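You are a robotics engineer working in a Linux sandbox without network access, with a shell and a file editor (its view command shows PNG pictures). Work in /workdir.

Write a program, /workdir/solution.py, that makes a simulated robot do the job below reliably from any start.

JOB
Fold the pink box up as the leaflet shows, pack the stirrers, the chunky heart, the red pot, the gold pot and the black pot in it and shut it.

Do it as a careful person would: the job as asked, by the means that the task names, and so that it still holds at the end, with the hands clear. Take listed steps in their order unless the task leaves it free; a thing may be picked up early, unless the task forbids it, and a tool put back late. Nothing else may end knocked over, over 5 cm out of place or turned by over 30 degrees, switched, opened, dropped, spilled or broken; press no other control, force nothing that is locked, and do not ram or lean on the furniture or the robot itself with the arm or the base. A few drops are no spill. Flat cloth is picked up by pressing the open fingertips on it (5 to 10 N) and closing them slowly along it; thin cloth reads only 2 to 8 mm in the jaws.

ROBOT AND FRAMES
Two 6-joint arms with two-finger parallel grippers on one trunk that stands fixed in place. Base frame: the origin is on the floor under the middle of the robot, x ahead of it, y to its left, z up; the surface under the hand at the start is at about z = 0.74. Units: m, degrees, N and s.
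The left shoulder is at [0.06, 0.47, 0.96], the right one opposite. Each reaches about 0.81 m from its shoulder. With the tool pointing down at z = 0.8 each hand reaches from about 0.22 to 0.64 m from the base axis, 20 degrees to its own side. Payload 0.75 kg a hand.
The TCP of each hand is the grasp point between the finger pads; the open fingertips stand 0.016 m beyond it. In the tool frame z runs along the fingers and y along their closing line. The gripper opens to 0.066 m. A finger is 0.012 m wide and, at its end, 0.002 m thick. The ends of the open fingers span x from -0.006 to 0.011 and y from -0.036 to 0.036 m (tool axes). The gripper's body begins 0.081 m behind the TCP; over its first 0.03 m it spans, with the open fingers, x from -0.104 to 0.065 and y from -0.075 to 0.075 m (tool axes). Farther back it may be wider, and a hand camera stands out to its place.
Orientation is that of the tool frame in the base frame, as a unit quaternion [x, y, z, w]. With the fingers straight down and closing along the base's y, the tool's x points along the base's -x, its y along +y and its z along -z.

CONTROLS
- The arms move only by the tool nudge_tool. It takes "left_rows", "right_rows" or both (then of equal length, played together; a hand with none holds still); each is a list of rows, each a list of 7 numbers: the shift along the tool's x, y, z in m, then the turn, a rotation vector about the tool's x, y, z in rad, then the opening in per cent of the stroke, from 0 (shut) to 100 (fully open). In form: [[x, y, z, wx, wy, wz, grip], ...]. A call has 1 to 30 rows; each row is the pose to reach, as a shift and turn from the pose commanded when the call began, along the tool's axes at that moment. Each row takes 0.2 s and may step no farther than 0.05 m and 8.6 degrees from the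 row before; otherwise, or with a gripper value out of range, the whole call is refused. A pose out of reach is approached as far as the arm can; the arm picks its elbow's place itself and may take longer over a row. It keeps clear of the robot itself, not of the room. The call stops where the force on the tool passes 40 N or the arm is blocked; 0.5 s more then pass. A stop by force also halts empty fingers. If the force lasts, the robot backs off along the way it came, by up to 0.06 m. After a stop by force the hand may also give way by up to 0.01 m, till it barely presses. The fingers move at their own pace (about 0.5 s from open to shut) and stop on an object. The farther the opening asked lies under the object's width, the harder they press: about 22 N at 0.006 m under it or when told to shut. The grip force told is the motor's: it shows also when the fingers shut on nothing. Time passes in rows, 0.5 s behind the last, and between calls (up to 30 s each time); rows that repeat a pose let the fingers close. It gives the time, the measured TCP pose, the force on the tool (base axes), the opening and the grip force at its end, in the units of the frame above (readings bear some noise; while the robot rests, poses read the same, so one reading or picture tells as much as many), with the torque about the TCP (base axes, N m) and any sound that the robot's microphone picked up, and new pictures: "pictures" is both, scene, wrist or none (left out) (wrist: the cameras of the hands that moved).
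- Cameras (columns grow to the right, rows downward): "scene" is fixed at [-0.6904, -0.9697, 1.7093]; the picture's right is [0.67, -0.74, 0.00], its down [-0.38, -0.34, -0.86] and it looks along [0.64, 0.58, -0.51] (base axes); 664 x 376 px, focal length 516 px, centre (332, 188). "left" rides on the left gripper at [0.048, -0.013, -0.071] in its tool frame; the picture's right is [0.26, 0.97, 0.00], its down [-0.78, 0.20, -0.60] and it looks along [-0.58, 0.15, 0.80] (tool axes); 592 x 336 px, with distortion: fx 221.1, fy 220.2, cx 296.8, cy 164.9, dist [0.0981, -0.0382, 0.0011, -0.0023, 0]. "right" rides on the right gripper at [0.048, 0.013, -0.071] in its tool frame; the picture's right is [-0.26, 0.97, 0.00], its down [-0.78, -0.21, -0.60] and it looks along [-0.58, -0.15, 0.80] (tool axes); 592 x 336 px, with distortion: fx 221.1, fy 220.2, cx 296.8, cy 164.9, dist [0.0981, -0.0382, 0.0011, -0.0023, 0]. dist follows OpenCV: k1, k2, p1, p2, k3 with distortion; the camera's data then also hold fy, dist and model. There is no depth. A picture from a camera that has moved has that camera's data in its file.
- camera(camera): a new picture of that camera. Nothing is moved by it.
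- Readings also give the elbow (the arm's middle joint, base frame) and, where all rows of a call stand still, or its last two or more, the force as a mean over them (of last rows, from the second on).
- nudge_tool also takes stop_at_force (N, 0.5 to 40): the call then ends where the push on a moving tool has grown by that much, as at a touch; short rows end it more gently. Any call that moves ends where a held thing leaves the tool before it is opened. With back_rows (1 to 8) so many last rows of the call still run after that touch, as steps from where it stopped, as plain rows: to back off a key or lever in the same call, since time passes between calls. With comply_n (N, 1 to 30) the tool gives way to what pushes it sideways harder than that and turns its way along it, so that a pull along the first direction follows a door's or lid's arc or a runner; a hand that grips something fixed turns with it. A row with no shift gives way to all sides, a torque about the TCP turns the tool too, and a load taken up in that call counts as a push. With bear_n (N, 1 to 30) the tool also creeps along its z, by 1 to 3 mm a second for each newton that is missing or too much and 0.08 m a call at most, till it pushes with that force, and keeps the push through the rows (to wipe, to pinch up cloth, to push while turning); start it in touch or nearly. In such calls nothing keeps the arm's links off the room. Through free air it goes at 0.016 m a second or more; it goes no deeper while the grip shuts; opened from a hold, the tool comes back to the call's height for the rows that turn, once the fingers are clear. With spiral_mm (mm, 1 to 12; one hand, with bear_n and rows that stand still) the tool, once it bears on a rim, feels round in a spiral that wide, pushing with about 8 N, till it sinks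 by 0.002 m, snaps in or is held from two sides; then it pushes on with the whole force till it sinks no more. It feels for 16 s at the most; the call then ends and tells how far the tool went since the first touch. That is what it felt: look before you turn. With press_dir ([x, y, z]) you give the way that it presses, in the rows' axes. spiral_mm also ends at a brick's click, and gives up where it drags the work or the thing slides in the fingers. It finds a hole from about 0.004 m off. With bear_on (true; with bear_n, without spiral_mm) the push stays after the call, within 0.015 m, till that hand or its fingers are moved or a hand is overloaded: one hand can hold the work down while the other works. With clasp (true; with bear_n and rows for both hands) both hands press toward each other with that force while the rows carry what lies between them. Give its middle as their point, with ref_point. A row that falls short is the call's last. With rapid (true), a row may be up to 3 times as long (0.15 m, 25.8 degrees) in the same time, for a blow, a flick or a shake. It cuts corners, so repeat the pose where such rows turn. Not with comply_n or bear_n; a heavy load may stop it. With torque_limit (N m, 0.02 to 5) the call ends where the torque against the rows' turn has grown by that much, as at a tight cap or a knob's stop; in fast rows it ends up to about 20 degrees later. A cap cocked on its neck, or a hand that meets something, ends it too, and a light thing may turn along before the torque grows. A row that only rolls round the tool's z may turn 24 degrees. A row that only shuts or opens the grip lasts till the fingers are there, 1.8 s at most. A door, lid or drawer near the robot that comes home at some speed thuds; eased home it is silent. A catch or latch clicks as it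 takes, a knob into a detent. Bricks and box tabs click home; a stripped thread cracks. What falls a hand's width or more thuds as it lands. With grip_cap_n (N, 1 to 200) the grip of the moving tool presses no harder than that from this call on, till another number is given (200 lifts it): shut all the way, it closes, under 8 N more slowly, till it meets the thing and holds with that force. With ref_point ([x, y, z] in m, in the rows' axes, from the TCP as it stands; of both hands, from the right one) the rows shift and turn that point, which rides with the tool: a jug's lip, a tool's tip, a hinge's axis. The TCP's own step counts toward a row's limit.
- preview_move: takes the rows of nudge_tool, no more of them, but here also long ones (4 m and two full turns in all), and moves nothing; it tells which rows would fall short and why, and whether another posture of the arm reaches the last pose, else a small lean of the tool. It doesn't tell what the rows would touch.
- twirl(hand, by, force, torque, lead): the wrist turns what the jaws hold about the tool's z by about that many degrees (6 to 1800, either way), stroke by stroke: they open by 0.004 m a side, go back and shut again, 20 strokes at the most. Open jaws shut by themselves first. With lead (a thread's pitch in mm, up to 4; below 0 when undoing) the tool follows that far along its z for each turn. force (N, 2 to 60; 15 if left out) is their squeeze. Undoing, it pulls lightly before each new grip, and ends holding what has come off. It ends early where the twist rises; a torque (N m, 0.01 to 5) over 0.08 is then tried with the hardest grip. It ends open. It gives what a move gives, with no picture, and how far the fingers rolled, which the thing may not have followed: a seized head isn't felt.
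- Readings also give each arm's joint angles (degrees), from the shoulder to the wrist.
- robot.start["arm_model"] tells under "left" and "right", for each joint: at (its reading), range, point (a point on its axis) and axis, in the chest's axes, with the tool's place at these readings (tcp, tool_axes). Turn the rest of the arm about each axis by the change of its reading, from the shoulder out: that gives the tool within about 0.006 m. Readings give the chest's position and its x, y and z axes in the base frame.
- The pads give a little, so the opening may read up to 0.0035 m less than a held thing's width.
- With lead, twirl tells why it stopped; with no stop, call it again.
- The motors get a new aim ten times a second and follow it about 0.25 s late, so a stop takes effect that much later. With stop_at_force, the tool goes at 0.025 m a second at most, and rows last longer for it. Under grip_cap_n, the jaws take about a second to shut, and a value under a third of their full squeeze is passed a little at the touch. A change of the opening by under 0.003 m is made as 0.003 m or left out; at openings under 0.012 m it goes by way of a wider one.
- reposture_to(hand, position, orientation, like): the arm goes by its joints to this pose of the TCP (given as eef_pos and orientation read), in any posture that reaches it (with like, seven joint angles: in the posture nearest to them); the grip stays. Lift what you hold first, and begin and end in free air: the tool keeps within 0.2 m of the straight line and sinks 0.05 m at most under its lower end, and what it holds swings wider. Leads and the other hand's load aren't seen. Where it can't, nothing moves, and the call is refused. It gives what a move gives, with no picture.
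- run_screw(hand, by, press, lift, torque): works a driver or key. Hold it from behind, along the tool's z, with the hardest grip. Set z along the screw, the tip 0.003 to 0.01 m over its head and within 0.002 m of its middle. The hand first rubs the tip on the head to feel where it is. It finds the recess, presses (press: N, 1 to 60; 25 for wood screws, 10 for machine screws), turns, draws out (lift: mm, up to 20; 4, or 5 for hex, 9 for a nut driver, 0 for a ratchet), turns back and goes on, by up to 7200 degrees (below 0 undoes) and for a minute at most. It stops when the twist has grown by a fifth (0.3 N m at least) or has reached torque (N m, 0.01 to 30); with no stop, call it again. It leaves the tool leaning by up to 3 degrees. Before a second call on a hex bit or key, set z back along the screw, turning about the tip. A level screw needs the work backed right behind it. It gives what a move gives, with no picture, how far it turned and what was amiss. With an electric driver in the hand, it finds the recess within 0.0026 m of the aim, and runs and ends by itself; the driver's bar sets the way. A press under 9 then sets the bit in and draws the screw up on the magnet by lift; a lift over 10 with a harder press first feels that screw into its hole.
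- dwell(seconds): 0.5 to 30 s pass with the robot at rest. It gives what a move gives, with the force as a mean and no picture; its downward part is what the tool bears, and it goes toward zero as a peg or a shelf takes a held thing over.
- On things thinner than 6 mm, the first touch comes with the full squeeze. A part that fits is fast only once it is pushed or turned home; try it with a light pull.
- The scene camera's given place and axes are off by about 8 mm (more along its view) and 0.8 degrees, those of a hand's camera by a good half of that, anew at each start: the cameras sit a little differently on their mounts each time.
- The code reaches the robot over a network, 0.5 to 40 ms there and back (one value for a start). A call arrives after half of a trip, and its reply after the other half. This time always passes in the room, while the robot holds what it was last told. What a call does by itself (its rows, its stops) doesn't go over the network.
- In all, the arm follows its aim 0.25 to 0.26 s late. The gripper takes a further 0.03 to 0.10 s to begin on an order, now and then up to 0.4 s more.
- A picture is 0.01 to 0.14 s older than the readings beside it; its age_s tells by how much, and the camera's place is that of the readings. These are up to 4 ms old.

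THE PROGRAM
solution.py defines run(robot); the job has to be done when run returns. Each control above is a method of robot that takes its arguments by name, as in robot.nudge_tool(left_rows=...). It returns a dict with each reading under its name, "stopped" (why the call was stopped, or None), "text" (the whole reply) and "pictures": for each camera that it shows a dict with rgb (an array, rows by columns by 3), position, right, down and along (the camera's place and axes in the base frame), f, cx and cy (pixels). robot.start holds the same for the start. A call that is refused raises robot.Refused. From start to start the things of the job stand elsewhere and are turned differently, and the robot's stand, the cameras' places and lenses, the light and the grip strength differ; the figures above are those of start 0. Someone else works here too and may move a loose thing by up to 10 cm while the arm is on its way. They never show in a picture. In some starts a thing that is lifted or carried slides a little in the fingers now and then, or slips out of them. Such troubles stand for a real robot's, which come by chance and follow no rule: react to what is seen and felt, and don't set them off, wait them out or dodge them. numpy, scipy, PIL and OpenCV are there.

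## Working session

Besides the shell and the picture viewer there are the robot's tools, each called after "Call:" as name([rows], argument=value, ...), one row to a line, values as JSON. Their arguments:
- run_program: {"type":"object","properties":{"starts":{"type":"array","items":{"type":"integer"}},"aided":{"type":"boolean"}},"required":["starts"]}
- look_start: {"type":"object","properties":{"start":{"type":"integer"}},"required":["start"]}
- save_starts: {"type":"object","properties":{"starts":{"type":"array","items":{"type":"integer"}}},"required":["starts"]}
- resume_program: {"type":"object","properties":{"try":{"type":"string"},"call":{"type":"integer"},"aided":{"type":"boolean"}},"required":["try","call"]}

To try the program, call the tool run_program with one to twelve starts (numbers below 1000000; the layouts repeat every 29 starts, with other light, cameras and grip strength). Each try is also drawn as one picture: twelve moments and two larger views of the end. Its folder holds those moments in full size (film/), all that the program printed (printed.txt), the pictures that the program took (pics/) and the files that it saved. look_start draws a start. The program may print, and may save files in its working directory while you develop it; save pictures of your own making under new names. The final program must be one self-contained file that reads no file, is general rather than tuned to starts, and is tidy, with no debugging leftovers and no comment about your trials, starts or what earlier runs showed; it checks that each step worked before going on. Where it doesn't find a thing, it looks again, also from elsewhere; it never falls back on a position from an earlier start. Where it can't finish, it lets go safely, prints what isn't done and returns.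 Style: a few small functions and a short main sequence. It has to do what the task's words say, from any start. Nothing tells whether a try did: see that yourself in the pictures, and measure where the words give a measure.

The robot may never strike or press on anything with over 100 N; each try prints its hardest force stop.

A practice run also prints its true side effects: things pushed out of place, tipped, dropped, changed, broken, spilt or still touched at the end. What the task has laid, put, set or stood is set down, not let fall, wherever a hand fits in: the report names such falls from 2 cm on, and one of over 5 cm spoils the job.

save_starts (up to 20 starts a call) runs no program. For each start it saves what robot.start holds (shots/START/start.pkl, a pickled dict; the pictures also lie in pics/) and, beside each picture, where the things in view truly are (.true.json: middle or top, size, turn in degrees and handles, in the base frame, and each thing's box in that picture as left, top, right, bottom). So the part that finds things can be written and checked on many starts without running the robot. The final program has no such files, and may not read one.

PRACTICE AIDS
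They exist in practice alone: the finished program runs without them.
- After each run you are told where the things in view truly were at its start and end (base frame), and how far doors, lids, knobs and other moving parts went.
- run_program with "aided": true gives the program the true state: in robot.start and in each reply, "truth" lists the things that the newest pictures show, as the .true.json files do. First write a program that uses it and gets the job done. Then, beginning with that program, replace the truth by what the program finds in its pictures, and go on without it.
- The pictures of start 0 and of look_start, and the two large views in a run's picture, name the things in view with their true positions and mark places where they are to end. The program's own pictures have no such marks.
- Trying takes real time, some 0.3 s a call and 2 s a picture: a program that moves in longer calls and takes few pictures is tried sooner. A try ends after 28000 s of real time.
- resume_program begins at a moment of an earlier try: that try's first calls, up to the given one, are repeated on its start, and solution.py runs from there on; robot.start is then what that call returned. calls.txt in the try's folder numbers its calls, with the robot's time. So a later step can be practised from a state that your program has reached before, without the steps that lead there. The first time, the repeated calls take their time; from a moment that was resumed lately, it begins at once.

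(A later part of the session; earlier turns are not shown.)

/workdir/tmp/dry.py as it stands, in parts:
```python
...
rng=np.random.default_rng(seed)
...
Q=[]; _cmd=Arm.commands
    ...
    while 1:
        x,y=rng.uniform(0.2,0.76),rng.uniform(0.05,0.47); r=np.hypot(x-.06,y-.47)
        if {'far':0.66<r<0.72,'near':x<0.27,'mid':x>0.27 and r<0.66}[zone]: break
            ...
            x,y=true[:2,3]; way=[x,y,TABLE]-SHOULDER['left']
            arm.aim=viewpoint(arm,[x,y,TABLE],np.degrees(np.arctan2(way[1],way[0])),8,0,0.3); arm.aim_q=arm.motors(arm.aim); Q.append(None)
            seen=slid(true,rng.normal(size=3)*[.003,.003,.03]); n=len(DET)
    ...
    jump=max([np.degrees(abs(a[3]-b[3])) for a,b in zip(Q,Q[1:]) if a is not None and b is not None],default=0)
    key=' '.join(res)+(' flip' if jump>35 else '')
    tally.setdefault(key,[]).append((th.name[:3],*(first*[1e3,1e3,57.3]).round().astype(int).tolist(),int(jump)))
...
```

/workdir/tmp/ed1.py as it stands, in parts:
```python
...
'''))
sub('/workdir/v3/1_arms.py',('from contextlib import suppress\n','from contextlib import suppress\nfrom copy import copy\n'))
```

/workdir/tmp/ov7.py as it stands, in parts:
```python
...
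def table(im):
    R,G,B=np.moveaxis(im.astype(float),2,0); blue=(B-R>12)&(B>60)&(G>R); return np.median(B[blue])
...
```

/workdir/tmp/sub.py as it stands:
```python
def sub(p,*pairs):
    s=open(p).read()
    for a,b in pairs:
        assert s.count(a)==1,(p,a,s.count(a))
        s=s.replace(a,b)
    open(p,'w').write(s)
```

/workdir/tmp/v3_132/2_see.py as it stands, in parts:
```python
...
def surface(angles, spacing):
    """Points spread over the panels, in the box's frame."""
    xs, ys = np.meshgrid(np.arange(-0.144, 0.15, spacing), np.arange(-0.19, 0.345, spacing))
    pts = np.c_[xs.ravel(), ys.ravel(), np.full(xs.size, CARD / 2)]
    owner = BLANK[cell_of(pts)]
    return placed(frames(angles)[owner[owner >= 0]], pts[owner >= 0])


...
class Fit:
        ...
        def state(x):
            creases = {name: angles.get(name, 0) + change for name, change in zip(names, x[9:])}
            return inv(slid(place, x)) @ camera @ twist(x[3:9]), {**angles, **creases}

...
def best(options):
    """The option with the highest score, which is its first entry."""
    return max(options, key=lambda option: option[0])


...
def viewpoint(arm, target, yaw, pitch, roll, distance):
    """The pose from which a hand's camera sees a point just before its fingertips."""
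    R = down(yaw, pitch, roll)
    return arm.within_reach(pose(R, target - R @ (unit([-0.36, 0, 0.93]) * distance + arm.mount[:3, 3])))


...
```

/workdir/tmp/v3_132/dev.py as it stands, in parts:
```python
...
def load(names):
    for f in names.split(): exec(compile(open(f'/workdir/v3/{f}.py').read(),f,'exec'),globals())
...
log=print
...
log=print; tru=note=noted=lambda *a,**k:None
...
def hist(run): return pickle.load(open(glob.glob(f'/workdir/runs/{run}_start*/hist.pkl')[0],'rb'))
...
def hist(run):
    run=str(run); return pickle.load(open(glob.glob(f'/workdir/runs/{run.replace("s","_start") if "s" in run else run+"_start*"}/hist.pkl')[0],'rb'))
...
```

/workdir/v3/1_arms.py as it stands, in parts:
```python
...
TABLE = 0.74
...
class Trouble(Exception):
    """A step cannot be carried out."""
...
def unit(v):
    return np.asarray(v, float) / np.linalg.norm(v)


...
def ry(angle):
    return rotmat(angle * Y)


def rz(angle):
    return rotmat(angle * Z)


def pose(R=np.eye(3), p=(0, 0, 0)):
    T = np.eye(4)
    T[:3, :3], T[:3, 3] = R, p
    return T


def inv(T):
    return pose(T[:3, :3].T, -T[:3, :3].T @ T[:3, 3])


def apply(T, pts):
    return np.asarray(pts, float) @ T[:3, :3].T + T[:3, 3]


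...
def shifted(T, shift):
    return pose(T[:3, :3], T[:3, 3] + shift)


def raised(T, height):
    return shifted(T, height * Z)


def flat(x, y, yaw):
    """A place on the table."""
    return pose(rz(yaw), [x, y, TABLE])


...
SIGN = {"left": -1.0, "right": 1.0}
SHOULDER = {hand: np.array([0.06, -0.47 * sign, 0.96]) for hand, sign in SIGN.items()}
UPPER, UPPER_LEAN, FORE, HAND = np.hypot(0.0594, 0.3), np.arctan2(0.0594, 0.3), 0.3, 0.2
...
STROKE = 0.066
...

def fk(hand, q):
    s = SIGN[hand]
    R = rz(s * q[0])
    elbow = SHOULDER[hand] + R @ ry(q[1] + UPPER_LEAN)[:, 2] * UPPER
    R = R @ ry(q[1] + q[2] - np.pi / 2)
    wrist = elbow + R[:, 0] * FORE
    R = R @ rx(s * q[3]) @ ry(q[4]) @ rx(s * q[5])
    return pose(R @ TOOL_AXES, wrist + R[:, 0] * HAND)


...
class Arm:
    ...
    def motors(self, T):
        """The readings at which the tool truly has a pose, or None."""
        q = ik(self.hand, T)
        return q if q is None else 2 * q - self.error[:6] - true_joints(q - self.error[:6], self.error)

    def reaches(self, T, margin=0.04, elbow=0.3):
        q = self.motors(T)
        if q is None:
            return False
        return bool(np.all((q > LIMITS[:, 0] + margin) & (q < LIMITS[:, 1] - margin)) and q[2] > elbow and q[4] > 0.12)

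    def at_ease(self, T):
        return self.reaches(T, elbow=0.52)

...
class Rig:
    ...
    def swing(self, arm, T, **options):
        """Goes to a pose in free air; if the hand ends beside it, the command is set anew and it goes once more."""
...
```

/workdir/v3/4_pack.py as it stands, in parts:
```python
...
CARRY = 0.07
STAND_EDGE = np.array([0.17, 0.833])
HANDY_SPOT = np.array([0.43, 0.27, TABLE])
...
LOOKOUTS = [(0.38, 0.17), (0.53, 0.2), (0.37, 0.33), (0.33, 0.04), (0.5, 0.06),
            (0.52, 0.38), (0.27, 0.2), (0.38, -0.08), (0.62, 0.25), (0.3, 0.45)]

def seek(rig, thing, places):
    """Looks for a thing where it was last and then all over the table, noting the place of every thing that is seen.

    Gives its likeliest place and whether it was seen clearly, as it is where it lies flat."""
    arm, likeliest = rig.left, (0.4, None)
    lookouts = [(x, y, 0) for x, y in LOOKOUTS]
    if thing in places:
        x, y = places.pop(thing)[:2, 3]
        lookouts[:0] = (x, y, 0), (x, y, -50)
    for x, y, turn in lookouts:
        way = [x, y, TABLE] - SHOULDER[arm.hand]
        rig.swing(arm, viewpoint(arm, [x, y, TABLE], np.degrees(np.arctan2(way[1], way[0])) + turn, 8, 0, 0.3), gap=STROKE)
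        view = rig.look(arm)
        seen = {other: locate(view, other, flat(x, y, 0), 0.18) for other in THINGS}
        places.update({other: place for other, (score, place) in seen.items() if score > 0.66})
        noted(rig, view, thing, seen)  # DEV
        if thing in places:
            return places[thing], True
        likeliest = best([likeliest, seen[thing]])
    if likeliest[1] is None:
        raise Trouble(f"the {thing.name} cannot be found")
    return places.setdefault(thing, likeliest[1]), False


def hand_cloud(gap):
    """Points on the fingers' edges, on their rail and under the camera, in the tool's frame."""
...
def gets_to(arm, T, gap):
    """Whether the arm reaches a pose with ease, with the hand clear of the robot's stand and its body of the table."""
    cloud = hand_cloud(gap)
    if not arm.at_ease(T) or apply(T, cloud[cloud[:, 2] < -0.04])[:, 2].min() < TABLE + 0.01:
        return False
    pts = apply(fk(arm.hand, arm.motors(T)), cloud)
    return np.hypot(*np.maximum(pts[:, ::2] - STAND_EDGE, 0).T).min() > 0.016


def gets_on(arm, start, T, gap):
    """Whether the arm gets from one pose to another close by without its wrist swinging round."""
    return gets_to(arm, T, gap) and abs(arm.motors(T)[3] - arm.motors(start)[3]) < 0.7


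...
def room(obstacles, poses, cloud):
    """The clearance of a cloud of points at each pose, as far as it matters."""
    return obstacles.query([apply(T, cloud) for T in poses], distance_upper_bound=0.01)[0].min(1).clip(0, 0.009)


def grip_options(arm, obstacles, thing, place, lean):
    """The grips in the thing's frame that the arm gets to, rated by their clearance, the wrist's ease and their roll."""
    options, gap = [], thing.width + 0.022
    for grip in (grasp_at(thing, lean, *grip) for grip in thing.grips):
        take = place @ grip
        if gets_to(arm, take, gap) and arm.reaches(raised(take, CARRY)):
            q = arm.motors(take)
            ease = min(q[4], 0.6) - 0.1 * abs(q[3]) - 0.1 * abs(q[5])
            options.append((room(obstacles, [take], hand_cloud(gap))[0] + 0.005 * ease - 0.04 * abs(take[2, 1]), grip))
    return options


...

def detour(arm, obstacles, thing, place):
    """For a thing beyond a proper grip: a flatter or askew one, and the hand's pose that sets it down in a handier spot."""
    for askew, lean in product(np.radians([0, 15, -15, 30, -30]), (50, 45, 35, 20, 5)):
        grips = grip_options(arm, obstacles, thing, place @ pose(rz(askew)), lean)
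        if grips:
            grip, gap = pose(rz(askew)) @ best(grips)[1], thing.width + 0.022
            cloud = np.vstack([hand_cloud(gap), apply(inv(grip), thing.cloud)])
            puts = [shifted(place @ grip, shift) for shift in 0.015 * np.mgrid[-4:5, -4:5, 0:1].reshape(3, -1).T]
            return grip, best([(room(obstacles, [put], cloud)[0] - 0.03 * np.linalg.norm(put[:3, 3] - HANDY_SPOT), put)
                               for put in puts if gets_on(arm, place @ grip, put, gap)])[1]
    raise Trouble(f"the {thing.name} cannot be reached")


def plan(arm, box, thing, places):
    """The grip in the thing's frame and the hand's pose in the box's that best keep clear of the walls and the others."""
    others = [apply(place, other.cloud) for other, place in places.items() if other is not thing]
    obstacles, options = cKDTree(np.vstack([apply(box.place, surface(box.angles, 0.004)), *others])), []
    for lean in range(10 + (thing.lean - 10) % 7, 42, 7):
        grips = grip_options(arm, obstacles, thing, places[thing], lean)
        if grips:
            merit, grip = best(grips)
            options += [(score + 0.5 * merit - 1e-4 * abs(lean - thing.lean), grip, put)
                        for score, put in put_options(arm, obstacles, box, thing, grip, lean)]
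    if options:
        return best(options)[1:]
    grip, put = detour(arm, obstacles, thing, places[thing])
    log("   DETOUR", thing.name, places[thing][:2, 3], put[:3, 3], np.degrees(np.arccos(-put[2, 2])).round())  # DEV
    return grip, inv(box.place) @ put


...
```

```bash
cd /workdir && cut -c1-150 runs/137_start551009/log.txt | head -150
```

```text
== SNAP pack_things 651
[653] #0 stir 0.70 [480 204] (([ 3, -3]), 0)
[655] #1 chun 0.63 [334 122] (([3, 0]), 0)
[657] #2 chun 0.36 [451 203] (([120,  81]), 0)
[659] #3 chun 0.21 [509 226] (([178, 104]), 0)
[661] #4 chun 0.92 [333 122] (([2, 0]), 0)
[663] #5l 0.84 [372 -68 180] [ 0 -3 -1] 
[665] #6 stir 0.78 [479 204] (([ 2, -3]), 0)
FORCED stirrers 30 [0.7435 0.274  0.7597]
[667] #7 stir 0.81 [479 203] (([ 2, -4]), 0)
[669] #8 stir 0.67 [479 204] (([ 2, -3]), 0)
[671]    gripped 0.0189  
[675]    put 0.0189 [-17.6   5.9   5.9]  
[679] #9l 0.85 [372 -68 180] [ 0 -3 -1] 
[681] #10 stir 0.78 [751 277] (([ 2, -4]), 0)
   DETOUR stirrers [0.7515 0.277 ] [0.7151 0.2636 0.7592] 50.0
[683] #11 stir 0.56 [758 274] (([ 9, -7]), 0)
[685] #12 stir 0.59 [758 275] (([ 9, -6]), 0)
[687]    gripped 0.0188  
[691]    put 0.0188 [-7.6  5.3  8.2]  
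[695] #13l 0.84 [372 -67 180] [ 0 -2 -1] 
[697] #14 stir 0.78 [717 263] (([ 4, -5]), 0)
[699] #15 stir 0.74 [716 262] (([ 3, -6]), 0)
[701] #16 stir 0.68 [716 262] (([ 3, -6]), 0)
[703]    gripped 0.0189  
[708]    put 0.0189 [-4.2  5.8  6.3]  
[712] #17l 0.83 [372 -67 181] [ 0 -2 -1] 
[714] #18 stir 0.68 [321 -59] (([ 2, -3]), 0)
   rim [ 0.0256 -0.066 ] [0.0768 0.0481]
[716] #19l 0.84 [372 -67 180] [ 0 -2 -1] 
[718] #20 chun 0.89 [333 122] (([2, 0]), 0)
FORCED chunky heart -30 [0.7487 0.2855 0.7599]
[720] #21 chun 0.94 [331 119] (([ 0, -3]), 0)
[722] #22 chun 0.79 [332 120] (([ 1, -2]), 0)
[724]    gripped 0.0502  
[729]    put 0.0502 [-12.2   3.5   4.4]  
[733] #23l 0.82 [373 -67 180] [ 1 -2 -1] 
OFF 734 left [0.0006 0.0031 0.0063]
[737] #24 chun 0.91 [753 286] (([ 4, -5]), 0)
   DETOUR chunky heart [0.753  0.2856] [0.7038 0.2921 0.7595] 50.0
[739] #25 chun 0.94 [755 284] (([ 6, -7]), 0)
[741] #26 chun 0.70 [756 286] (([ 7, -5]), 0)
[743]    gripped 0.0465  
[747]    put 0.0465 [-7.6  3.6  8.1]  
[751] #27l 0.84 [373 -68 180] [ 1 -3 -1] 
[753] #28 chun 0.92 [704 284] (([ 4, -5]), 0)
[755] #29 chun 0.95 [705 284] (([ 5, -5]), 0)
[757] #30 chun 0.83 [705 284] (([ 5, -5]), 0)
[759]    gripped 0.0466  
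[764]    put 0.0466 [-9.7 14.6  3.7]  
[768] #31l 0.84 [372 -67 180] [ 0 -2 -1] 
[770] #32 chun 0.87 [ 412 -103] (([ 2, -4]), 0)
   rim [-0.068   0.0094] [-0.0145  0.0603]
[772] #33l 0.83 [373 -67 180] [ 1 -2 -1] 
[774] #34 red  0.91 [545 110] (([ 2, -4]), 0)
FORCED red pot 0 [0.7557 0.2965 0.7637]
[776] #35 red  0.89 [545 110] (([ 2, -4]), 0)
[778] #36 red  0.89 [545 109] (([ 2, -5]), 0)
[780]    gripped 0.0344  
[784]    put 0.0344 [-17.4   4.2   5.8]  
[788] #37l 0.82 [373 -67 180] [ 1 -2 -1] 
[790] #38 red  0.90 [759 299] (([ 5, -6]), 0)
   DETOUR red pot [0.7586 0.2992] [0.7254 0.2701 0.7635] 50.0
[792] #39 red  0.94 [759 299] (([ 5, -6]), 0)
[794] #40 red  0.88 [759 299] (([ 5, -6]), 0)
[796]    gripped 0.0345  
[800]    put 0.0345 [-11.6   7.3   8. ]  
[804] #41l 0.83 [373 -67 180] [ 1 -2 -1] 
[806] #42 red  0.91 [727 269] (([ 4, -5]), 0)
[808] #43 red  0.94 [727 268] (([ 4, -6]), 0)
[810] #44 red  0.95 [727 268] (([ 4, -6]), 0)
[812]    gripped 0.0337  
[817]    put 0.0335 [-5.1 13.6  5.2]  
[821] #45l 0.83 [372 -67 180] [ 0 -2 -1] 
[823] #46 red  0.91 [ 358 -118] (([ 2, -4]), 0)
   rim [-0.0026  0.0337] [0.032  0.0683]
[825] #47l 0.83 [373 -67 180] [ 1 -2 -1] 
[827] #48 gold 0.83 [347 323] (([ 2, -3]), 0)
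FORCED gold pot 0 [0.196  0.25   0.7641]
[829] #49 gold 0.95 [347 323] (([ 2, -3]), 0)
[831] #50 gold 0.94 [347 323] (([ 2, -3]), 0)
[833]    gripped 0.0327  
[837]    put 0.0327 [ 1.1 -0.2  3.5]  
HEARD 838 thud
[842] #51l 0.82 [373 -67 180] [ 1 -2 -1] 
STOP 843 stopped in row 16 (left hand): the arm was blocked (upper arm on something outside); the c
OFF 845 left [ 0.009  -0.0142 -0.0133]
STOP 847 stopped in row 6 (left hand): the force on the tool passed its limit at 40 N (the readings
OFF 849 left [ 0.0033 -0.0055 -0.0194]
[850] #52 gold 0.18 [304 335] (([106,  93]), 0)
[853] #53 gold 0.17 [337 191] (([139, -51]), 0)
[855] #54 gold 0.18 [496 271] (([298,  29]), 0)
[857] #55 gold 0.18 [619 327] (([421,  85]), 0)
[859] #56 gold 0.18 [449 462] (([251, 220]), 0)
[861] #57 gold 0.17 [290  -5] (([  92, -247]), 0)
[863] #58 gold 0.18 [617 163] (([419, -79]), 0)
[865] #59 gold 0.17 [527 323] (([329,  81]), 0)
[867] #60 gold 0.18 [401 280] (([203,  38]), 0)
[869] #61 gold 0.17 [ 341 -122] (([ 143, -364]), 0)
[871] #62 gold 0.18 [693 391] (([495, 149]), 0)
[873] #63 gold 0.17 [329 603] (([131, 361]), 0)
RETRY ^^^^^^^^^^^^^^^^^
  File "solution.py", line 1606, in pack_one
    place, clearly = seek(rig, thing, places)
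                     ~~~~^^^^^^^^^^^^^^^^^^^^
  File "solution.py", line 1455, in seek
    raise Trouble(f"the {thing.name} cannot be found")
<run_path>.Trouble: the gold pot cannot be found

[880] #64 stir 0.26 [219   6] (([-100,   62]), 0)
[882] #65 stir 0.28 [715 138] (([396, 194]), 0)
[884] #66 stir 0.20 [362 225] (([ 43, 281]), 0)
[886] #67 stir 0.19 [204 -59] (([-115,   -3]), 0)
[888] #68 stir 0.31 [321 -64] (([ 2, -8]), 0)
[890] #69 stir 0.19 [577 310] (([258, 366]), 0)
[892] #70 stir 0.22 [217 185] (([-102,  241]), 0)
[894] #71 stir 0.81 [320 -59] (([ 1, -3]), 0)
[896] #72 gold 0.18 [499 272] (([301,  30]), 0)
[898] #73 gold 0.18 [621 325] (([423,  83]), 0)
[900] #74 gold 0.18 [449 463] (([251, 221]), 0)
[902] #75 gold 0.18 [466 109] (([ 268, -133]), 0)
[904] #76 gold 0.18 [616 163] (([418, -79]), 0)
[906] #77 gold 0.17 [564 526] (([366, 284]), 0)
[908] #78 gold 0.18 [401 281] (([203,  39]), 0)
[910] #79 gold 0.17 [ 339 -124] (([ 141, -366]), 0)
[912] #80 gold 0.17 [691 389] (([493, 147]), 0)
[914] #81 gold 0.17 [329 601] (([131, 359]), 0)
s
    pack_one(rig, box, thing, places)
    ~~~~~~~~^^^^^^^^^^^^^^^^^^^^^^^^^
  File "solution.py", line 1606, in pack_one
    place, clearly = seek(rig, thing, places)
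                     ~~~~^^^^^^^^^^^^^^^^^^^^
  File "solution.py", line 1455, in seek
    raise Trouble(f"the {thing.name} cannot be found")
<run_path>.Trouble: the gold pot cannot be found

During handling of the above exception, another exception occurred:

Traceback (most recent call last):
  File "solution.py", line 1887, in run
    carry_out(step, rig, box)
    ~~~~~~~~~^^^^^^^^^^^^^^^^
  File "solution.py", line 1776, in carry_out
    step(rig, box)
    ~~~~^^^^^^^^^^
  File "solution.py", line 1620, in pack_things
    seek(rig, thing, places)
    ~~~~^^^^^^^^^^^^^^^^^^^^
  File "solution.py", line 1455, in seek
```

```bash
cd /workdir && sed -n '/^def viewpoint/,/^FRONT_VIEW/p' v3/2_see.py | head -60; python3 - <<'E'
exec(open('/workdir/v3/dev.py').read())
for k,c,r in hist('137s551009'):
    if 837<=k<=853 and 'left_joint angles' in r: print(k,c,np.round(r['left_joint angles']),np.round(r['left_elbow'],3),np.round(r['left_eef_pos'],3),r['left_contact_force'],(r.get('stopped') or '')[:200])
n0,rig,box,_=state('134s551009','pack_things'); arm=rig.left
for x,y in LOOKOUTS+[(.196,.25),(.283,.28),(.28,.35),(.23,.25),(.23,.35),(.23,.45)]:
    way=[x,y,TABLE]-SHOULDER['left']
    o=[]
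    for turn in (0,-50):
        T=viewpoint(arm,[x,y,TABLE],np.degrees(np.arctan2(way[1],way[0]))+turn,8,0,0.3); q=arm.motors(T)
        e=SHOULDER['left']+rz(-q[0])@ry(q[1]+UPPER_LEAN)[:,2]*UPPER
        o.append((np.degrees(q).round(),e.round(3),T[:3,3].round(3)))
    print((x,y),*o[0],'|',*o[1])
# all postures of normal runs
import collections
lo=[]
for f in glob.glob('/workdir/runs/1[12][0-9]_*/hist.pkl'):
    for k,c,r in pickle.load(open(f,'rb')):
        if 'left_joint angles' in r: lo.append((r['left_joint angles'][1],r['left_joint angles'][0],r['left_joint angles'][3],*r['left_elbow']))
lo=np.array(lo); print(lo[np.argsort(lo[:,0])[[0,10,50,200]]])
E
```

```text
def viewpoint(arm, target, yaw, pitch, roll, distance):
    """The pose from which a hand's camera sees a point just before its fingertips."""
    R = down(yaw, pitch, roll)
    return arm.within_reach(pose(R, target - R @ (unit([-0.36, 0, 0.93]) * distance + arm.mount[:3, 3])))


def balance_colours(view):
    """Sets the camera's gains so that the card, if it fills much of the picture, has its usual pink."""
    card, raw = (view.pink > 0.07 * (view.value + 20)) & (view.value > 90), view.pic["rgb"]
    for channel in (0, 2):
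        usable = card & (raw[..., [1, channel]].max(2) < 246)
        if usable.mean() > 0.08:
            view.arm.balance[channel] = PINK[channel] * np.median(raw[usable, 1]) / np.median(raw[usable, channel])
    return View(view.pic, view.arm)


def sight_blank(rig, place, fingers):
    """Looks at the blank from many sides; gives its place if all pictures agree."""
    matches, worst = [], np.inf
    for hand, spot, *how in SIGHTS:
        arm, other = rig.arms if hand == "left" else rig.arms[::-1]
        T = viewpoint(arm, apply(place, [*spot, 0]), *how)
        if not arm.reaches(T):
            continue
        rig.park(other)
        rig.swing(arm, T, gap=STROKE)
        view = balance_colours(rig.look(arm))
        fingers[arm] = max(fingers[arm], Fingers(view), key=lambda seen: seen.count)
        fit = Fit(view, place, {}, slack=3)
        if fit.share < 0.6:
            fit = Fit(view, search(view, place, {}, 0.1)[1], {}, reaches=(24, 14, 8, 4, 2.5), slack=5)
        if fit.share > 0.6:
            matches.append(fit.match)
            place, worst = adjust(rig, place, matches, fingers)
        log("sight", hand, fingers[arm].count, round(fit.share, 2), round(worst, 2))  # DEV
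    enough = all(sum(match.view.arm is arm for match in matches) >= 3 for arm in rig.arms)
    return place if enough and worst < 2 else None


def calibrate(rig):
    """Finds the blank in the room in front of the robot and, with it, the errors of both arms; gives its place."""
    pictures = rig.robot.start["pictures"]
    fingers = {arm: Fingers(View(pictures[arm.hand], arm)) for arm in rig.arms}
    for arm in rig.arms:
        arm.error[9:] = fingers[arm].offset
    views = [View(pictures["scene"]), View(pictures["right"], rig.right)]
    for _ in range(3):
        _, guess = best([search(view, flat(0.38, -0.08, np.pi), {}, 0.24) for view in views])
        place = sight_blank(rig, guess, fingers)
        if place is not None:
            return place
        for arm in rig.arms:
            arm.error[:9] = 0
            rig.park(arm)
        views = [View(rig.call("camera", camera="scene")["pictures"]["scene"]), rig.look(rig.right)]
    raise Trouble("the blank is not found")


# ------------------------------------------------------------------------------------------ keeping track of the box

837 nudge_tool [  47.   22.    0.  131.   20.   44. -150.] [0.172 0.348 1.217] [0.194 0.254 0.764] [1.1, -0.2, 3.5] 
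838 nudge_tool [  48.   22.    0.  131.   20.   45. -150.] [0.172 0.347 1.217] [0.193 0.255 0.763] [-1.3, 1.3, 2.2] 
839 nudge_tool [  48.    6.    0.  129.   15.   62. -143.] [0.122 0.403 1.252] [0.197 0.254 0.854] [0.0, 0.0, -5.4] 
840 nudge_tool [ 52.  13.   0. 108.  21.  45.  26.] [0.138 0.37  1.238] [0.287 0.093 0.897] [-5.5, 8.2, -0.4] 
841 nudge_tool [ 53.  14.   0. 106.  21.  43.  38.] [0.139 0.365 1.236] [0.293 0.081 0.9  ] [-4.9, 8.6, 0.6] 
843 nudge_tool [ 53. -31.   0. 145.   0.  62.  -2.] [-0.002  0.55   1.249] [0.171 0.323 0.925] [4.0, -2.8, -3.4] stopped in row 16 (left hand): the arm was blocked (upper arm on something outside); the commanded pose is now the measured one
844 reposture_to [ 53. -30.   0. 145.   0.  62.  -2.] [-0.001  0.55   1.249] [0.172 0.323 0.925] [2.7, -0.6, -2.8] 
845 reposture_to [ 53. -30.   0. 145.   0.  62.  -2.] [-0.001  0.55   1.249] [0.172 0.323 0.925] [4.0, -0.7, -1.6] 
846 reposture_to [ 53. -30.   0. 145.   0.  62.  -2.] [-0.001  0.55   1.249] [0.172 0.323 0.925] [4.3, -3.7, -2.6] 
847 nudge_tool [ 52. -31.   0. 147.   1.  63.  -3.] [-0.002  0.551  1.248] [0.164 0.333 0.918] [9.6, -8.7, -7.3] stopped in row 6 (left hand): the force on the tool passed its limit at 40 N (the readings are from after the stop); the commanded pose is now the measured one
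848 reposture_to [ 52. -31.   0. 146.   0.  63.  -3.] [-0.002  0.55   1.249] [0.166 0.332 0.919] [5.9, -1.3, 1.3] 
849 reposture_to [ 52. -31.   0. 146.   0.  63.  -3.] [-0.002  0.55   1.249] [0.166 0.332 0.919] [5.3, -3.5, 1.4] 
851 reposture_to [ 52. -30.   0. 146.   0.  63.  -3.] [-0.002  0.55   1.249] [0.166 0.332 0.919] [-1.1, 0.4, -2.6] 
852 nudge_tool [ 31. -21.   0. 136.   7.  66. -80.] [0.016 0.497 1.261] [0.236 0.336 0.938] [-5.6, 2.5, -2.5] 
(0.38, 0.17) [ 41.  -1. 116.  -1.  59.  -2.] [0.1   0.435 1.261] [0.324 0.24  0.938] | [ 29.  10. 102.   6.  67. -68.] [0.156 0.417 1.245] [0.397 0.258 0.938]
(0.53, 0.2) [28. 17. 92. -1. 65. -2.] [0.187 0.402 1.23 ] [0.459 0.255 0.938] | [ 18.  28.  73.   6.  76. -63.] [0.245 0.408 1.196] [0.526 0.29  0.938]
(0.37, 0.33) [ 21. -20. 135.  -1.  59.  -3.] [0.018 0.486 1.263] [0.294 0.378 0.938] | [  5.  -7. 122.   7.  64. -73.] [0.084 0.468 1.265] [0.358 0.419 0.938]
(0.33, 0.04) [ 56.  11. 100.  -1.  63.  -2.] [0.124 0.375 1.244] [0.293 0.122 0.938] | [ 46.  22.  84.   6.  72. -65.] [0.177 0.351 1.216] [0.369 0.121 0.938]
(0.5, 0.06) [42. 28. 74. -1. 72. -1.] [0.205 0.341 1.197] [0.443 0.13  0.938] | [ 33.  42.  49.   5.  86. -61.] [0.267 0.337 1.141] [0.517 0.148 0.938]
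(0.52, 0.38) [  9.   4. 110.  -1.  60.  -2.] [0.139 0.457 1.255] [0.435 0.409 0.938] | [ -2.  15.  95.   6.  69. -66.] [0.195 0.476 1.235] [0.488 0.464 0.938]
(0.27, 0.2) [ 49. -19. 134.  -1.  59.  -3.] [0.032 0.502 1.263] [0.225 0.278 0.938] | [ 33.  -6. 122.   7.  64. -73.] [0.082 0.456 1.265] [0.301 0.284 0.938]
(0.38, -0.08) [59. 36. 61. -1. 77. -1.] [0.177 0.279 1.169] [0.346 0.003 0.938] | [ 50.  52.  32.   5.  94. -59.] [0.234 0.261 1.1  ] [0.416 0.007 0.938]
(0.62, 0.25) [20. 28. 74. -1. 72. -1.] [0.242 0.403 1.197] [0.542 0.294 0.938] | [ 11.  42.  49.   5.  86. -61.] [0.302 0.422 1.141] [0.603 0.338 0.938]
(0.3, 0.45) [ -1. -43. 149.  -1.  68.  -6.] [-0.1    0.468  1.22 ] [0.212 0.47  0.938] | [-24. -25. 138.   7.  67. -83.] [-0.004  0.441  1.258] [0.259 0.53  0.938]
(0.196, 0.25) [ 53. -38. 147.  -1.  65.  -5.] [-0.023  0.581  1.233] [0.16  0.332 0.938] | [ 32. -21. 136.   7.  66. -80.] [0.015 0.498 1.261] [0.236 0.331 0.938]
(0.283, 0.28) [ 37. -30. 142.  -1.  62.  -4.] [-0.018  0.528  1.25 ] [0.223 0.347 0.938] | [ 17. -15. 130.   7.  64. -77.] [0.041 0.476 1.265] [0.296 0.369 0.938]
(0.28, 0.35) [ 23. -40. 148.  -1.  67.  -5.] [-0.076  0.529  1.227] [0.208 0.403 0.938] | [  1. -23. 137.   7.  66. -81.] [-0.001  0.471  1.26 ] [0.274 0.44  0.938]
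(0.23, 0.25) [ 48. -33. 144.  -1.  63.  -5.] [-0.017  0.556  1.243] [0.185 0.328 0.938] | [ 28. -18. 133.   7.  65. -78.] [0.03  0.486 1.264] [0.261 0.334 0.938]
(0.23, 0.35) [ 28. -52. 152.  -1.  74.  -8.] [-0.117  0.563  1.191] [0.164 0.411 0.938] | [  1. -31. 143.   7.  70. -87.] [-0.043  0.472  1.248] [0.235 0.44  0.938]
(0.23, 0.45) [ -6. -63. 155.   0.  82. -13.] [-0.18   0.445  1.148] [0.143 0.473 0.938] | [-36. -38. 147.   7.  74. -95.] [-0.051  0.39   1.233] [0.191 0.531 0.938]
[[-44.3     -2.4    149.5     -0.1072   0.4629   1.2161]
 [-43.1     13.6    148.6     -0.097    0.5082   1.2199]
 [-23.7     23.8    137.9      0.0001   0.497    1.259 ]
 [ -8.3     39.4    114.       0.0721   0.4601   1.265 ]]
```

View /workdir/runs/137_start551009/film.png

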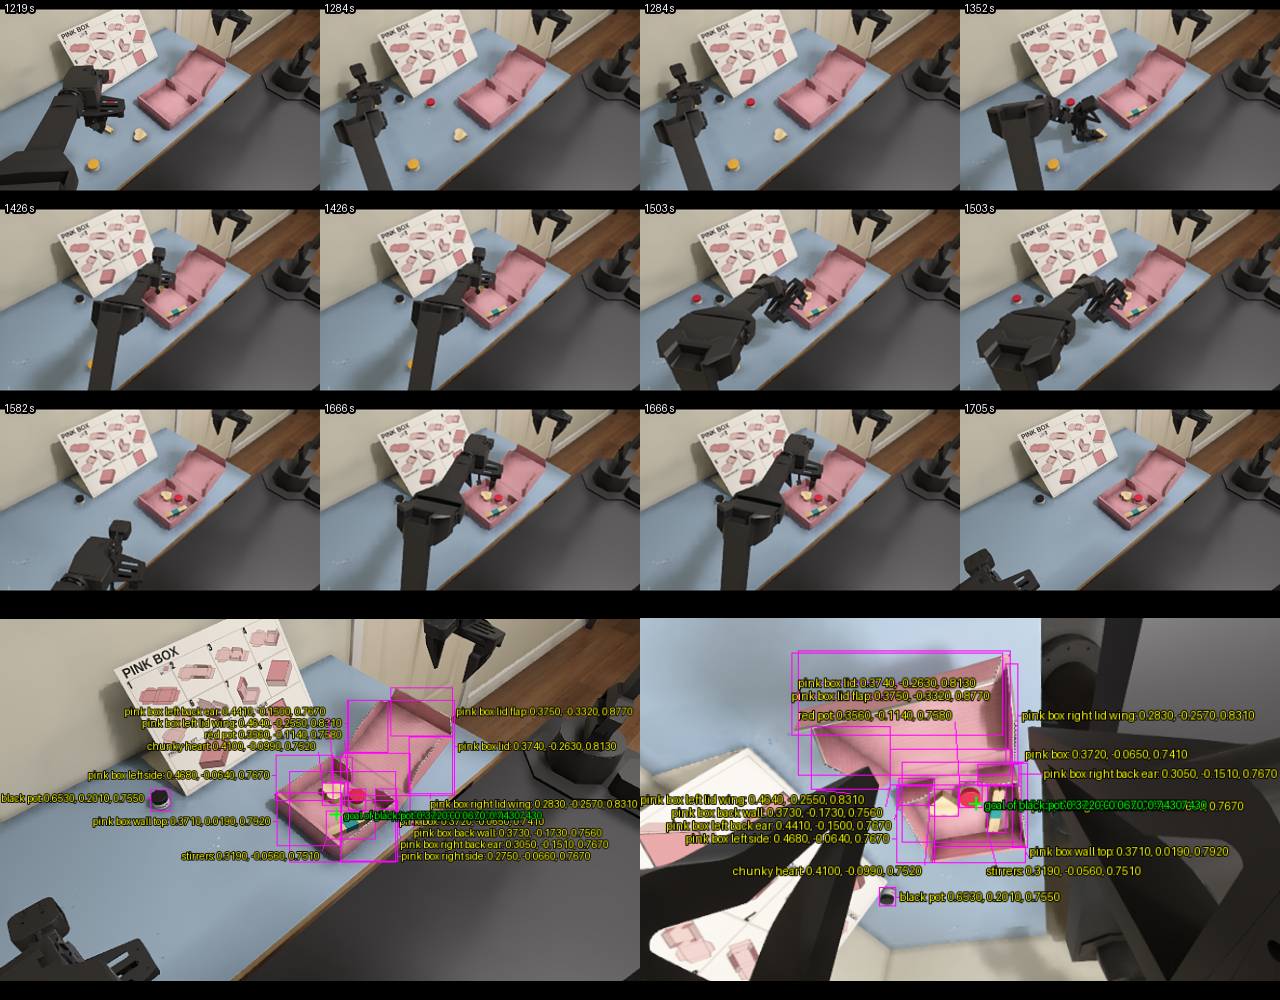

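```bash
cd /workdir && python3 - <<'E'
exec(open('/workdir/v3/dev.py').read())
o=[]
for f in sorted(glob.glob('/workdir/runs/1[0-3][0-9]_*/hist.pkl')):
    h=[(r['left_elbow'][1],k,r['left_elbow'][0],r['left_joint angles'][1]) for k,c,r in pickle.load(open(f,'rb')) if 'left_elbow' in r]
    g=[(-r['right_elbow'][1],k) for k,c,r in pickle.load(open(f,'rb')) if 'right_elbow' in r]
    if h: o.append((max(h),f.split('/')[-2],max(g)))
for x in sorted(o)[::-1][:14]: print(x)
print('right',max(x[2] for x in o))
n0,rig,box,_=state('134s551009','pack_things'); arm=rig.left
for x,y in LOOKOUTS+[(.196,.25),(.283,.28),(.28,.35),(.23,.25),(.23,.35),(.23,.45),(.22,.15)]:
    way=[x,y,TABLE]-SHOULDER['left']
    o=[]; pitch=np.interp(np.hypot(*way[:2]),[0.17,0.4],[-18,8])
    for turn in (0,-50):
        T=viewpoint(arm,[x,y,TABLE],np.degrees(np.arctan2(way[1],way[0]))+turn,pitch,0,0.3); q=arm.motors(T)
        e=SHOULDER['left']+rz(-q[0])@ry(q[1]+UPPER_LEAN)[:,2]*UPPER
        o.append((np.degrees(q).round(),e[:2].round(3),T[:3,3].round(3)))
    print((x,y),round(pitch),*o[0],'|',*o[1])
E
python3 - <<'E'
exec(open('/workdir/tmp/sub.py').read())
sub('/workdir/tmp/dry.py',("    key=' '.join(res)+(' flip' if jump>35 else '')","    EL=np.array([SHOULDER['left']+rz(-q[0])@ry(q[1]+UPPER_LEAN)[:,2]*UPPER for q in Q[next((j for j,q in enumerate(Q) if q is not None and fk('left',q)[2,3]<0.86),0):] if q is not None] or [[0,0,0]])\n    key=' '.join(res)+(' flip' if jump>35 else '')+(f' elbow {EL[:,1].max():.2f}' if EL[:,1].max()>0.495 else '')"),
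("x,y=rng.uniform(0.2,0.76)","x,y=rng.uniform(0.225,0.76)"))
E
python3 tmp/dry.py 3 near 100 > tmp/d1.txt & python3 tmp/dry.py 2 mid 200; wait; cat tmp/d1.txt
```

```text
((0.5508, 847, -0.002, -30.8), '137_start551009', (0.473, 913))
((0.5361, 837, 0.003, -27.8), '119_start206', (0.5391, 401))
((0.535, 609, -0.0571, -37.3), '117_start73', (0.543, 392))
((0.533, 625, -0.052, -36.1), '126_start218', (0.5391, 407))
((0.5312, 720, -0.08, -41.2), '126_start208', (0.5391, 424))
((0.5311, 639, -0.0841, -41.8), '111_start63', (0.534, 363))
((0.5299, 682, -0.04, -33.6), '117_start70', (0.5389, 411))
((0.5282, 675, -0.022, -30.4), '113_start47', (0.529, 782))
((0.528, 660, -0.023, -30.6), '115_start47', (0.5289, 814))
((0.528, 660, -0.023, -30.6), '114_start47', (0.53, 798))
((0.5279, 624, -0.037, -32.9), '126_start215', (0.543, 405))
((0.5279, 590, -0.0222, -30.4), '117_start76', (0.539, 407))
((0.5267, 658, -0.0221, -30.3), '111_start47', (0.5358, 429))
((0.525, 674, -0.084, -41.4), '119_start196', (0.542, 404))
right (0.5469, 353)
(0.38, 0.17) 8 [ 41.  -1. 116.  -1.  59.  -2.] [0.1   0.435] [0.324 0.24  0.938] | [ 29.  10. 102.   6.  67. -68.] [0.156 0.417] [0.397 0.258 0.938]
(0.53, 0.2) 8 [28. 17. 92. -1. 65. -2.] [0.187 0.402] [0.459 0.255 0.938] | [ 18.  28.  73.   6.  76. -63.] [0.245 0.408] [0.526 0.29  0.938]
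(0.37, 0.33) 1 [ 22. -11. 125.  -2.  67.  -3.] [0.059 0.47 ] [0.316 0.368 0.947] | [ 13.  -4. 117.  -1.  68. -62.] [0.097 0.461] [0.364 0.396 0.947]
(0.33, 0.04) 8 [ 56.  11. 100.  -1.  63.  -2.] [0.124 0.375] [0.293 0.122 0.938] | [ 46.  22.  84.   6.  72. -65.] [0.177 0.351] [0.369 0.121 0.938]
(0.5, 0.06) 8 [42. 28. 74. -1. 72. -1.] [0.205 0.341] [0.443 0.13  0.938] | [ 33.  42.  49.   5.  86. -61.] [0.267 0.337] [0.517 0.148 0.938]
(0.52, 0.38) 8 [  9.   4. 110.  -1.  60.  -2.] [0.139 0.457] [0.435 0.409 0.938] | [ -2.  15.  95.   6.  69. -66.] [0.195 0.476] [0.488 0.464 0.938]
(0.27, 0.2) 1 [ 50. -11. 125.  -2.  67.  -3.] [0.06 0.47] [0.239 0.259 0.947] | [ 41.  -4. 117.  -0.  68. -62.] [0.09  0.444] [0.296 0.262 0.947]
(0.38, -0.08) 8 [59. 36. 61. -1. 77. -1.] [0.177 0.279] [0.346 0.003 0.938] | [ 50.  52.  32.   5.  94. -59.] [0.234 0.261] [0.416 0.007 0.938]
(0.62, 0.25) 8 [20. 28. 74. -1. 72. -1.] [0.242 0.403] [0.542 0.294 0.938] | [ 11.  42.  49.   5.  86. -61.] [0.302 0.422] [0.603 0.338 0.938]
(0.3, 0.45) -10 [  2. -15. 127.  -2.  80.  -3.] [0.038 0.471] [0.278 0.464 0.956] | [  5. -14. 126. -10.  76. -47.] [0.043 0.471] [0.297 0.476 0.956]
(0.196, 0.25) -8 [ 56. -15. 127.  -2.  78.  -3.] [0.049 0.486] [0.19  0.283 0.955] | [ 56. -13. 125.  -8.  75. -50.] [0.055 0.477] [0.217 0.276 0.955]
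(0.283, 0.28) -4 [ 38. -13. 126.  -2.  74.  -3.] [0.051 0.477] [0.256 0.319 0.952] | [ 34.  -9. 122.  -5.  72. -55.] [0.068 0.464] [0.296 0.325 0.952]
(0.28, 0.35) -9 [ 26. -15. 127.  -2.  79.  -3.] [0.042 0.479] [0.262 0.374 0.955] | [ 28. -13. 126.  -9.  75. -49.] [0.049 0.476] [0.287 0.379 0.955]
(0.23, 0.25) -6 [ 50. -14. 126.  -2.  75.  -3.] [0.05  0.481] [0.216 0.289 0.953] | [ 48. -11. 123.  -7.  73. -53.] [0.061 0.469] [0.25  0.286 0.953]
(0.23, 0.35) -14 [ 32. -16. 129.  -2.  83.  -3.] [0.036 0.485] [0.229 0.365 0.957] | [ 40. -17. 129. -12.  80. -42.] [0.036 0.49 ] [0.241 0.36  0.957]
(0.23, 0.45) -18 [  4. -18. 130.  -3.  87.  -3.] [0.026 0.472] [0.238 0.461 0.957] | [ 18. -20. 132. -13.  84. -36.] [0.017 0.484] [0.244 0.451 0.957]
(0.22, 0.15) 3 [ 61. -10. 124.  -2.  65.  -3.] [0.062 0.467] [0.199 0.22  0.945] | [ 51.  -2. 115.   1.  67. -64.] [0.091 0.432] [0.26  0.211 0.945]
mid 185 in 
mid 6 in elbow 0.50 [('chu', 276, 391, 116, 2), ('bla', 401, 437, 139, 1), ('red', 414, 442, 97, 2), ('chu', 586, 391, 343, 3), ('red', 616, 461, 123, 3)]
mid 3 in elbow 0.53 [('chu', 387, 447, 39, 3), ('chu', 469, 432, 40, 2), ('chu', 662, 451, 248, 2)]
mid 3 in elbow 0.52 [('chu', 655, 465, 1, 6), ('chu', 391, 437, 291, 2), ('sti', 706, 468, 276, 2)]
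mid 2 in elbow 0.51 [('red', 555, 466, 255, 1), ('chu', 499, 413, 100, 2)]
mid 1 in elbow 0.54 [('chu', 654, 453, 326, 2)]
near 94 in 
near 2 det in elbow 0.52 [('chu', 248, 406, 306, 1), ('chu', 234, 395, 124, 1)]
near 1 det in elbow 0.53 [('chu', 227, 370, 131, 1)]
near 1 miss in elbow 0.55 [('sti', 253, 288, 158, 1)]
near 1 det in elbow 0.50 [('chu', 253, 462, 32, 2)]
near 1 in elbow 0.51 [('sti', 253, 466, 64, 1)]
```

```bash
cd /workdir && python3 - <<'E'
exec(open('/workdir/tmp/sub.py').read())
sub('/workdir/v3/1_arms.py',
('''def fk(hand, q):
    s = SIGN[hand]
    R = rz(s * q[0])
    elbow = SHOULDER[hand] + R @ ry(q[1] + UPPER_LEAN)[:, 2] * UPPER
    R = R @ ry(q[1] + q[2] - np.pi / 2)
    wrist = elbow + R[:, 0] * FORE
''','''def elbow_at(hand, q):
    return SHOULDER[hand] + rz(SIGN[hand] * q[0]) @ ry(q[1] + UPPER_LEAN)[:, 2] * UPPER


def fk(hand, q):
    s = SIGN[hand]
    R = rz(s * q[0]) @ ry(q[1] + q[2] - np.pi / 2)
    wrist = elbow_at(hand, q) + R[:, 0] * FORE
'''))
sub('/workdir/v3/4_pack.py',
('''def seek(rig, thing, places):''','''def lookout(arm, x, y, turn):
    """The hand's pose for a view of a spot; over a near one it looks back, so that the elbow does not swing out."""
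    way = [x, y, TABLE] - SHOULDER[arm.hand]
    pitch = np.interp(np.hypot(way[0], way[1]), [0.17, 0.4], [-18, 8])
    return viewpoint(arm, [x, y, TABLE], np.degrees(np.arctan2(way[1], way[0])) + turn, pitch, 0, 0.3)


def seek(rig, thing, places):'''),
('''        way = [x, y, TABLE] - SHOULDER[arm.hand]
        rig.swing(arm, viewpoint(arm, [x, y, TABLE], np.degrees(np.arctan2(way[1], way[0])) + turn, 8, 0, 0.3), gap=STROKE)
''','''        rig.swing(arm, lookout(arm, x, y, turn), gap=STROKE)
'''),
('''    """Whether the arm reaches a pose with ease, with the hand clear of the robot's stand and its body of the table."""
    cloud = hand_cloud(gap)
    if not arm.at_ease(T) or apply(T, cloud[cloud[:, 2] < -0.04])[:, 2].min() < TABLE + 0.01:
        return False
    pts = apply(fk(arm.hand, arm.motors(T)), cloud)
    return np.hypot(*np.maximum(pts[:, ::2] - STAND_EDGE, 0).T).min() > 0.016
''','''    """Whether the arm reaches a pose with ease, clear of the table and the robot's stand and without swinging out."""
    if not arm.at_ease(T):
        return False
    q, cloud = arm.motors(T), hand_cloud(gap)
    over_table = apply(T, cloud[cloud[:, 2] < -0.04])[:, 2].min() - TABLE
    from_stand = np.hypot(*np.maximum(apply(fk(arm.hand, q), cloud)[:, ::2] - STAND_EDGE, 0).T).min()
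    outward = max(elbow_at(arm.hand, q)[1], apply(T, -HAND * Z)[1]) - SHOULDER[arm.hand][1]
    return over_table > 0.01 and from_stand > 0.016 and outward < 0.04
'''),
('''        if gets_to(arm, take, gap) and arm.reaches(raised(take, CARRY)):''','''        if gets_to(arm, take, gap) and gets_to(arm, raised(take, CARRY), gap):'''))
sub('/workdir/tmp/dry.py',("arm.aim=viewpoint(arm,[x,y,TABLE],np.degrees(np.arctan2(way[1],way[0])),8,0,0.3)","arm.aim=lookout(arm,x,y,0)"),(">0.495",">0.515"))
E
(python3 tmp/dry.py 3 near 150 > tmp/d1.txt; python3 tmp/dry.py 1 far 100 >> tmp/d1.txt) & python3 tmp/dry.py 2 mid 300; wait; cat tmp/d1.txt
```

```text
mid 300 in 
near 144 in 
near 5 det in 
near 1 miss in [('sti', 253, 288, 158, 1)]
far 72 in 
far 22 det in 
far 3 miss in [('sti', 704, 164, 355, 5), ('sti', 755, 422, 360, 3), ('sti', 732, 260, 163, 3)]
far 2 UNREACH [('sti', 643, 58, 59, 0), ('sti', 699, 155, 245, 0)]
far 1 det det in [('chu', 682, 108, 231, 17)]
```

```bash
cd /workdir && python3 - <<'E'
import re
p='/workdir/v3/4_pack.py'; s=open(p).read()
a=s.index('def detour('); b=s.index('def plan(')
s=s[:a]+'''def detour(arm, obstacles, thing, place):
    """For a thing beyond a proper grip: a flatter or askew one, and the hand's pose that sets it down in a handier spot."""
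    way, gap = unit(HANDY_SPOT - place[:3, 3]), thing.width + 0.022
    shifts = [distance * rz(turn) @ way for distance in (0.06, 0.045, 0.03) for turn in (0, -0.6, 0.6)]
    for askew, lean in product(np.radians([0, 15, -15, 30, -30]), (50, 45, 35, 20, 5)):
        grips = grip_options(arm, obstacles, thing, place @ pose(rz(askew)), lean)
        if grips:
            grip = pose(rz(askew)) @ best(grips)[1]
            take, cloud = place @ grip, np.vstack([hand_cloud(gap), apply(inv(grip), thing.cloud)])
            puts = [shifted(take, shift) for shift in shifts if gets_on(arm, take, shifted(take, shift), gap)]
            if puts:
                return grip, puts[room(obstacles, puts, cloud).argmax()]
    raise Trouble(f"the {thing.name} cannot be reached")


'''+s[b:]
s=s.replace('''"""The grip in the thing's frame and the hand's pose in the box's that best keep clear of the walls and the others."""''','''"""The grip on a thing and the hand's pose for putting it down, in the box's frame, that keep best clear of all else."""''')
open(p,'w').write(s)
E
(python3 tmp/dry.py 3 near 100 > tmp/d1.txt) & python3 tmp/dry.py 1 far 150; wait; cat tmp/d1.txt
cat > v3/e_near.py <<'E'
_plan, FORCED = plan, {"stirrers": (0.245, 0.30, 70), "chunky heart": (0.245, 0.40, None), "red pot": (0.235, 0.2, 0), "gold pot": (0.45, 0.47, 0), "black pot": (0.24, 0.44, 0)}
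def plan(arm, box, thing, places):
    k = FORCED.pop(thing.name, None)
    if k is None: return _plan(arm, box, thing, places)
    others = [apply(place, other.cloud) for other, place in places.items() if other is not thing]
    obstacles = cKDTree(np.vstack([apply(box.place, surface(box.angles, 0.004)), *others]))
    for yaw in ([k[2], k[2] + 180] if k[2] is not None else range(0, 360, 5)):
        target = flat(k[0], k[1], np.radians(yaw))
        if k[2] is None and any(grip_options(arm, obstacles, thing, target, lean) for lean in range(13, 42, 7)): continue
        for lean in (20, 10, 5, 30):
            for _, grip in sorted(grip_options(arm, obstacles, thing, places[thing], lean), key=lambda o: -o[0]):
                if gets_to(arm, target @ grip, thing.width + .022) and gets_to(arm, raised(target @ grip, CARRY), thing.width + .022):
                    log("FORCED", thing.name, yaw, lean)
                    return grip, inv(box.place) @ target @ grip
    log("NOT FORCED", thing.name)
    return _plan(arm, box, thing, places)
E
EXP=e_near ./b3.sh - 134s551009 pack_things
```

```text
far 112 in 
far 31 det in 
far 4 UNREACH [('sti', 643, 58, 59, 0), ('sti', 699, 155, 245, 0), ('sti', 656, 67, 219, 0), ('sti', 732, 240, 76, 0)]
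far 2 miss in [('sti', 704, 164, 355, 5), ('sti', 755, 422, 360, 3)]
far 1 det det in [('chu', 682, 108, 231, 17)]
near 95 in 
near 4 det in 
near 1 miss in [('sti', 253, 288, 158, 1)]
== SNAP pack_things 649
```

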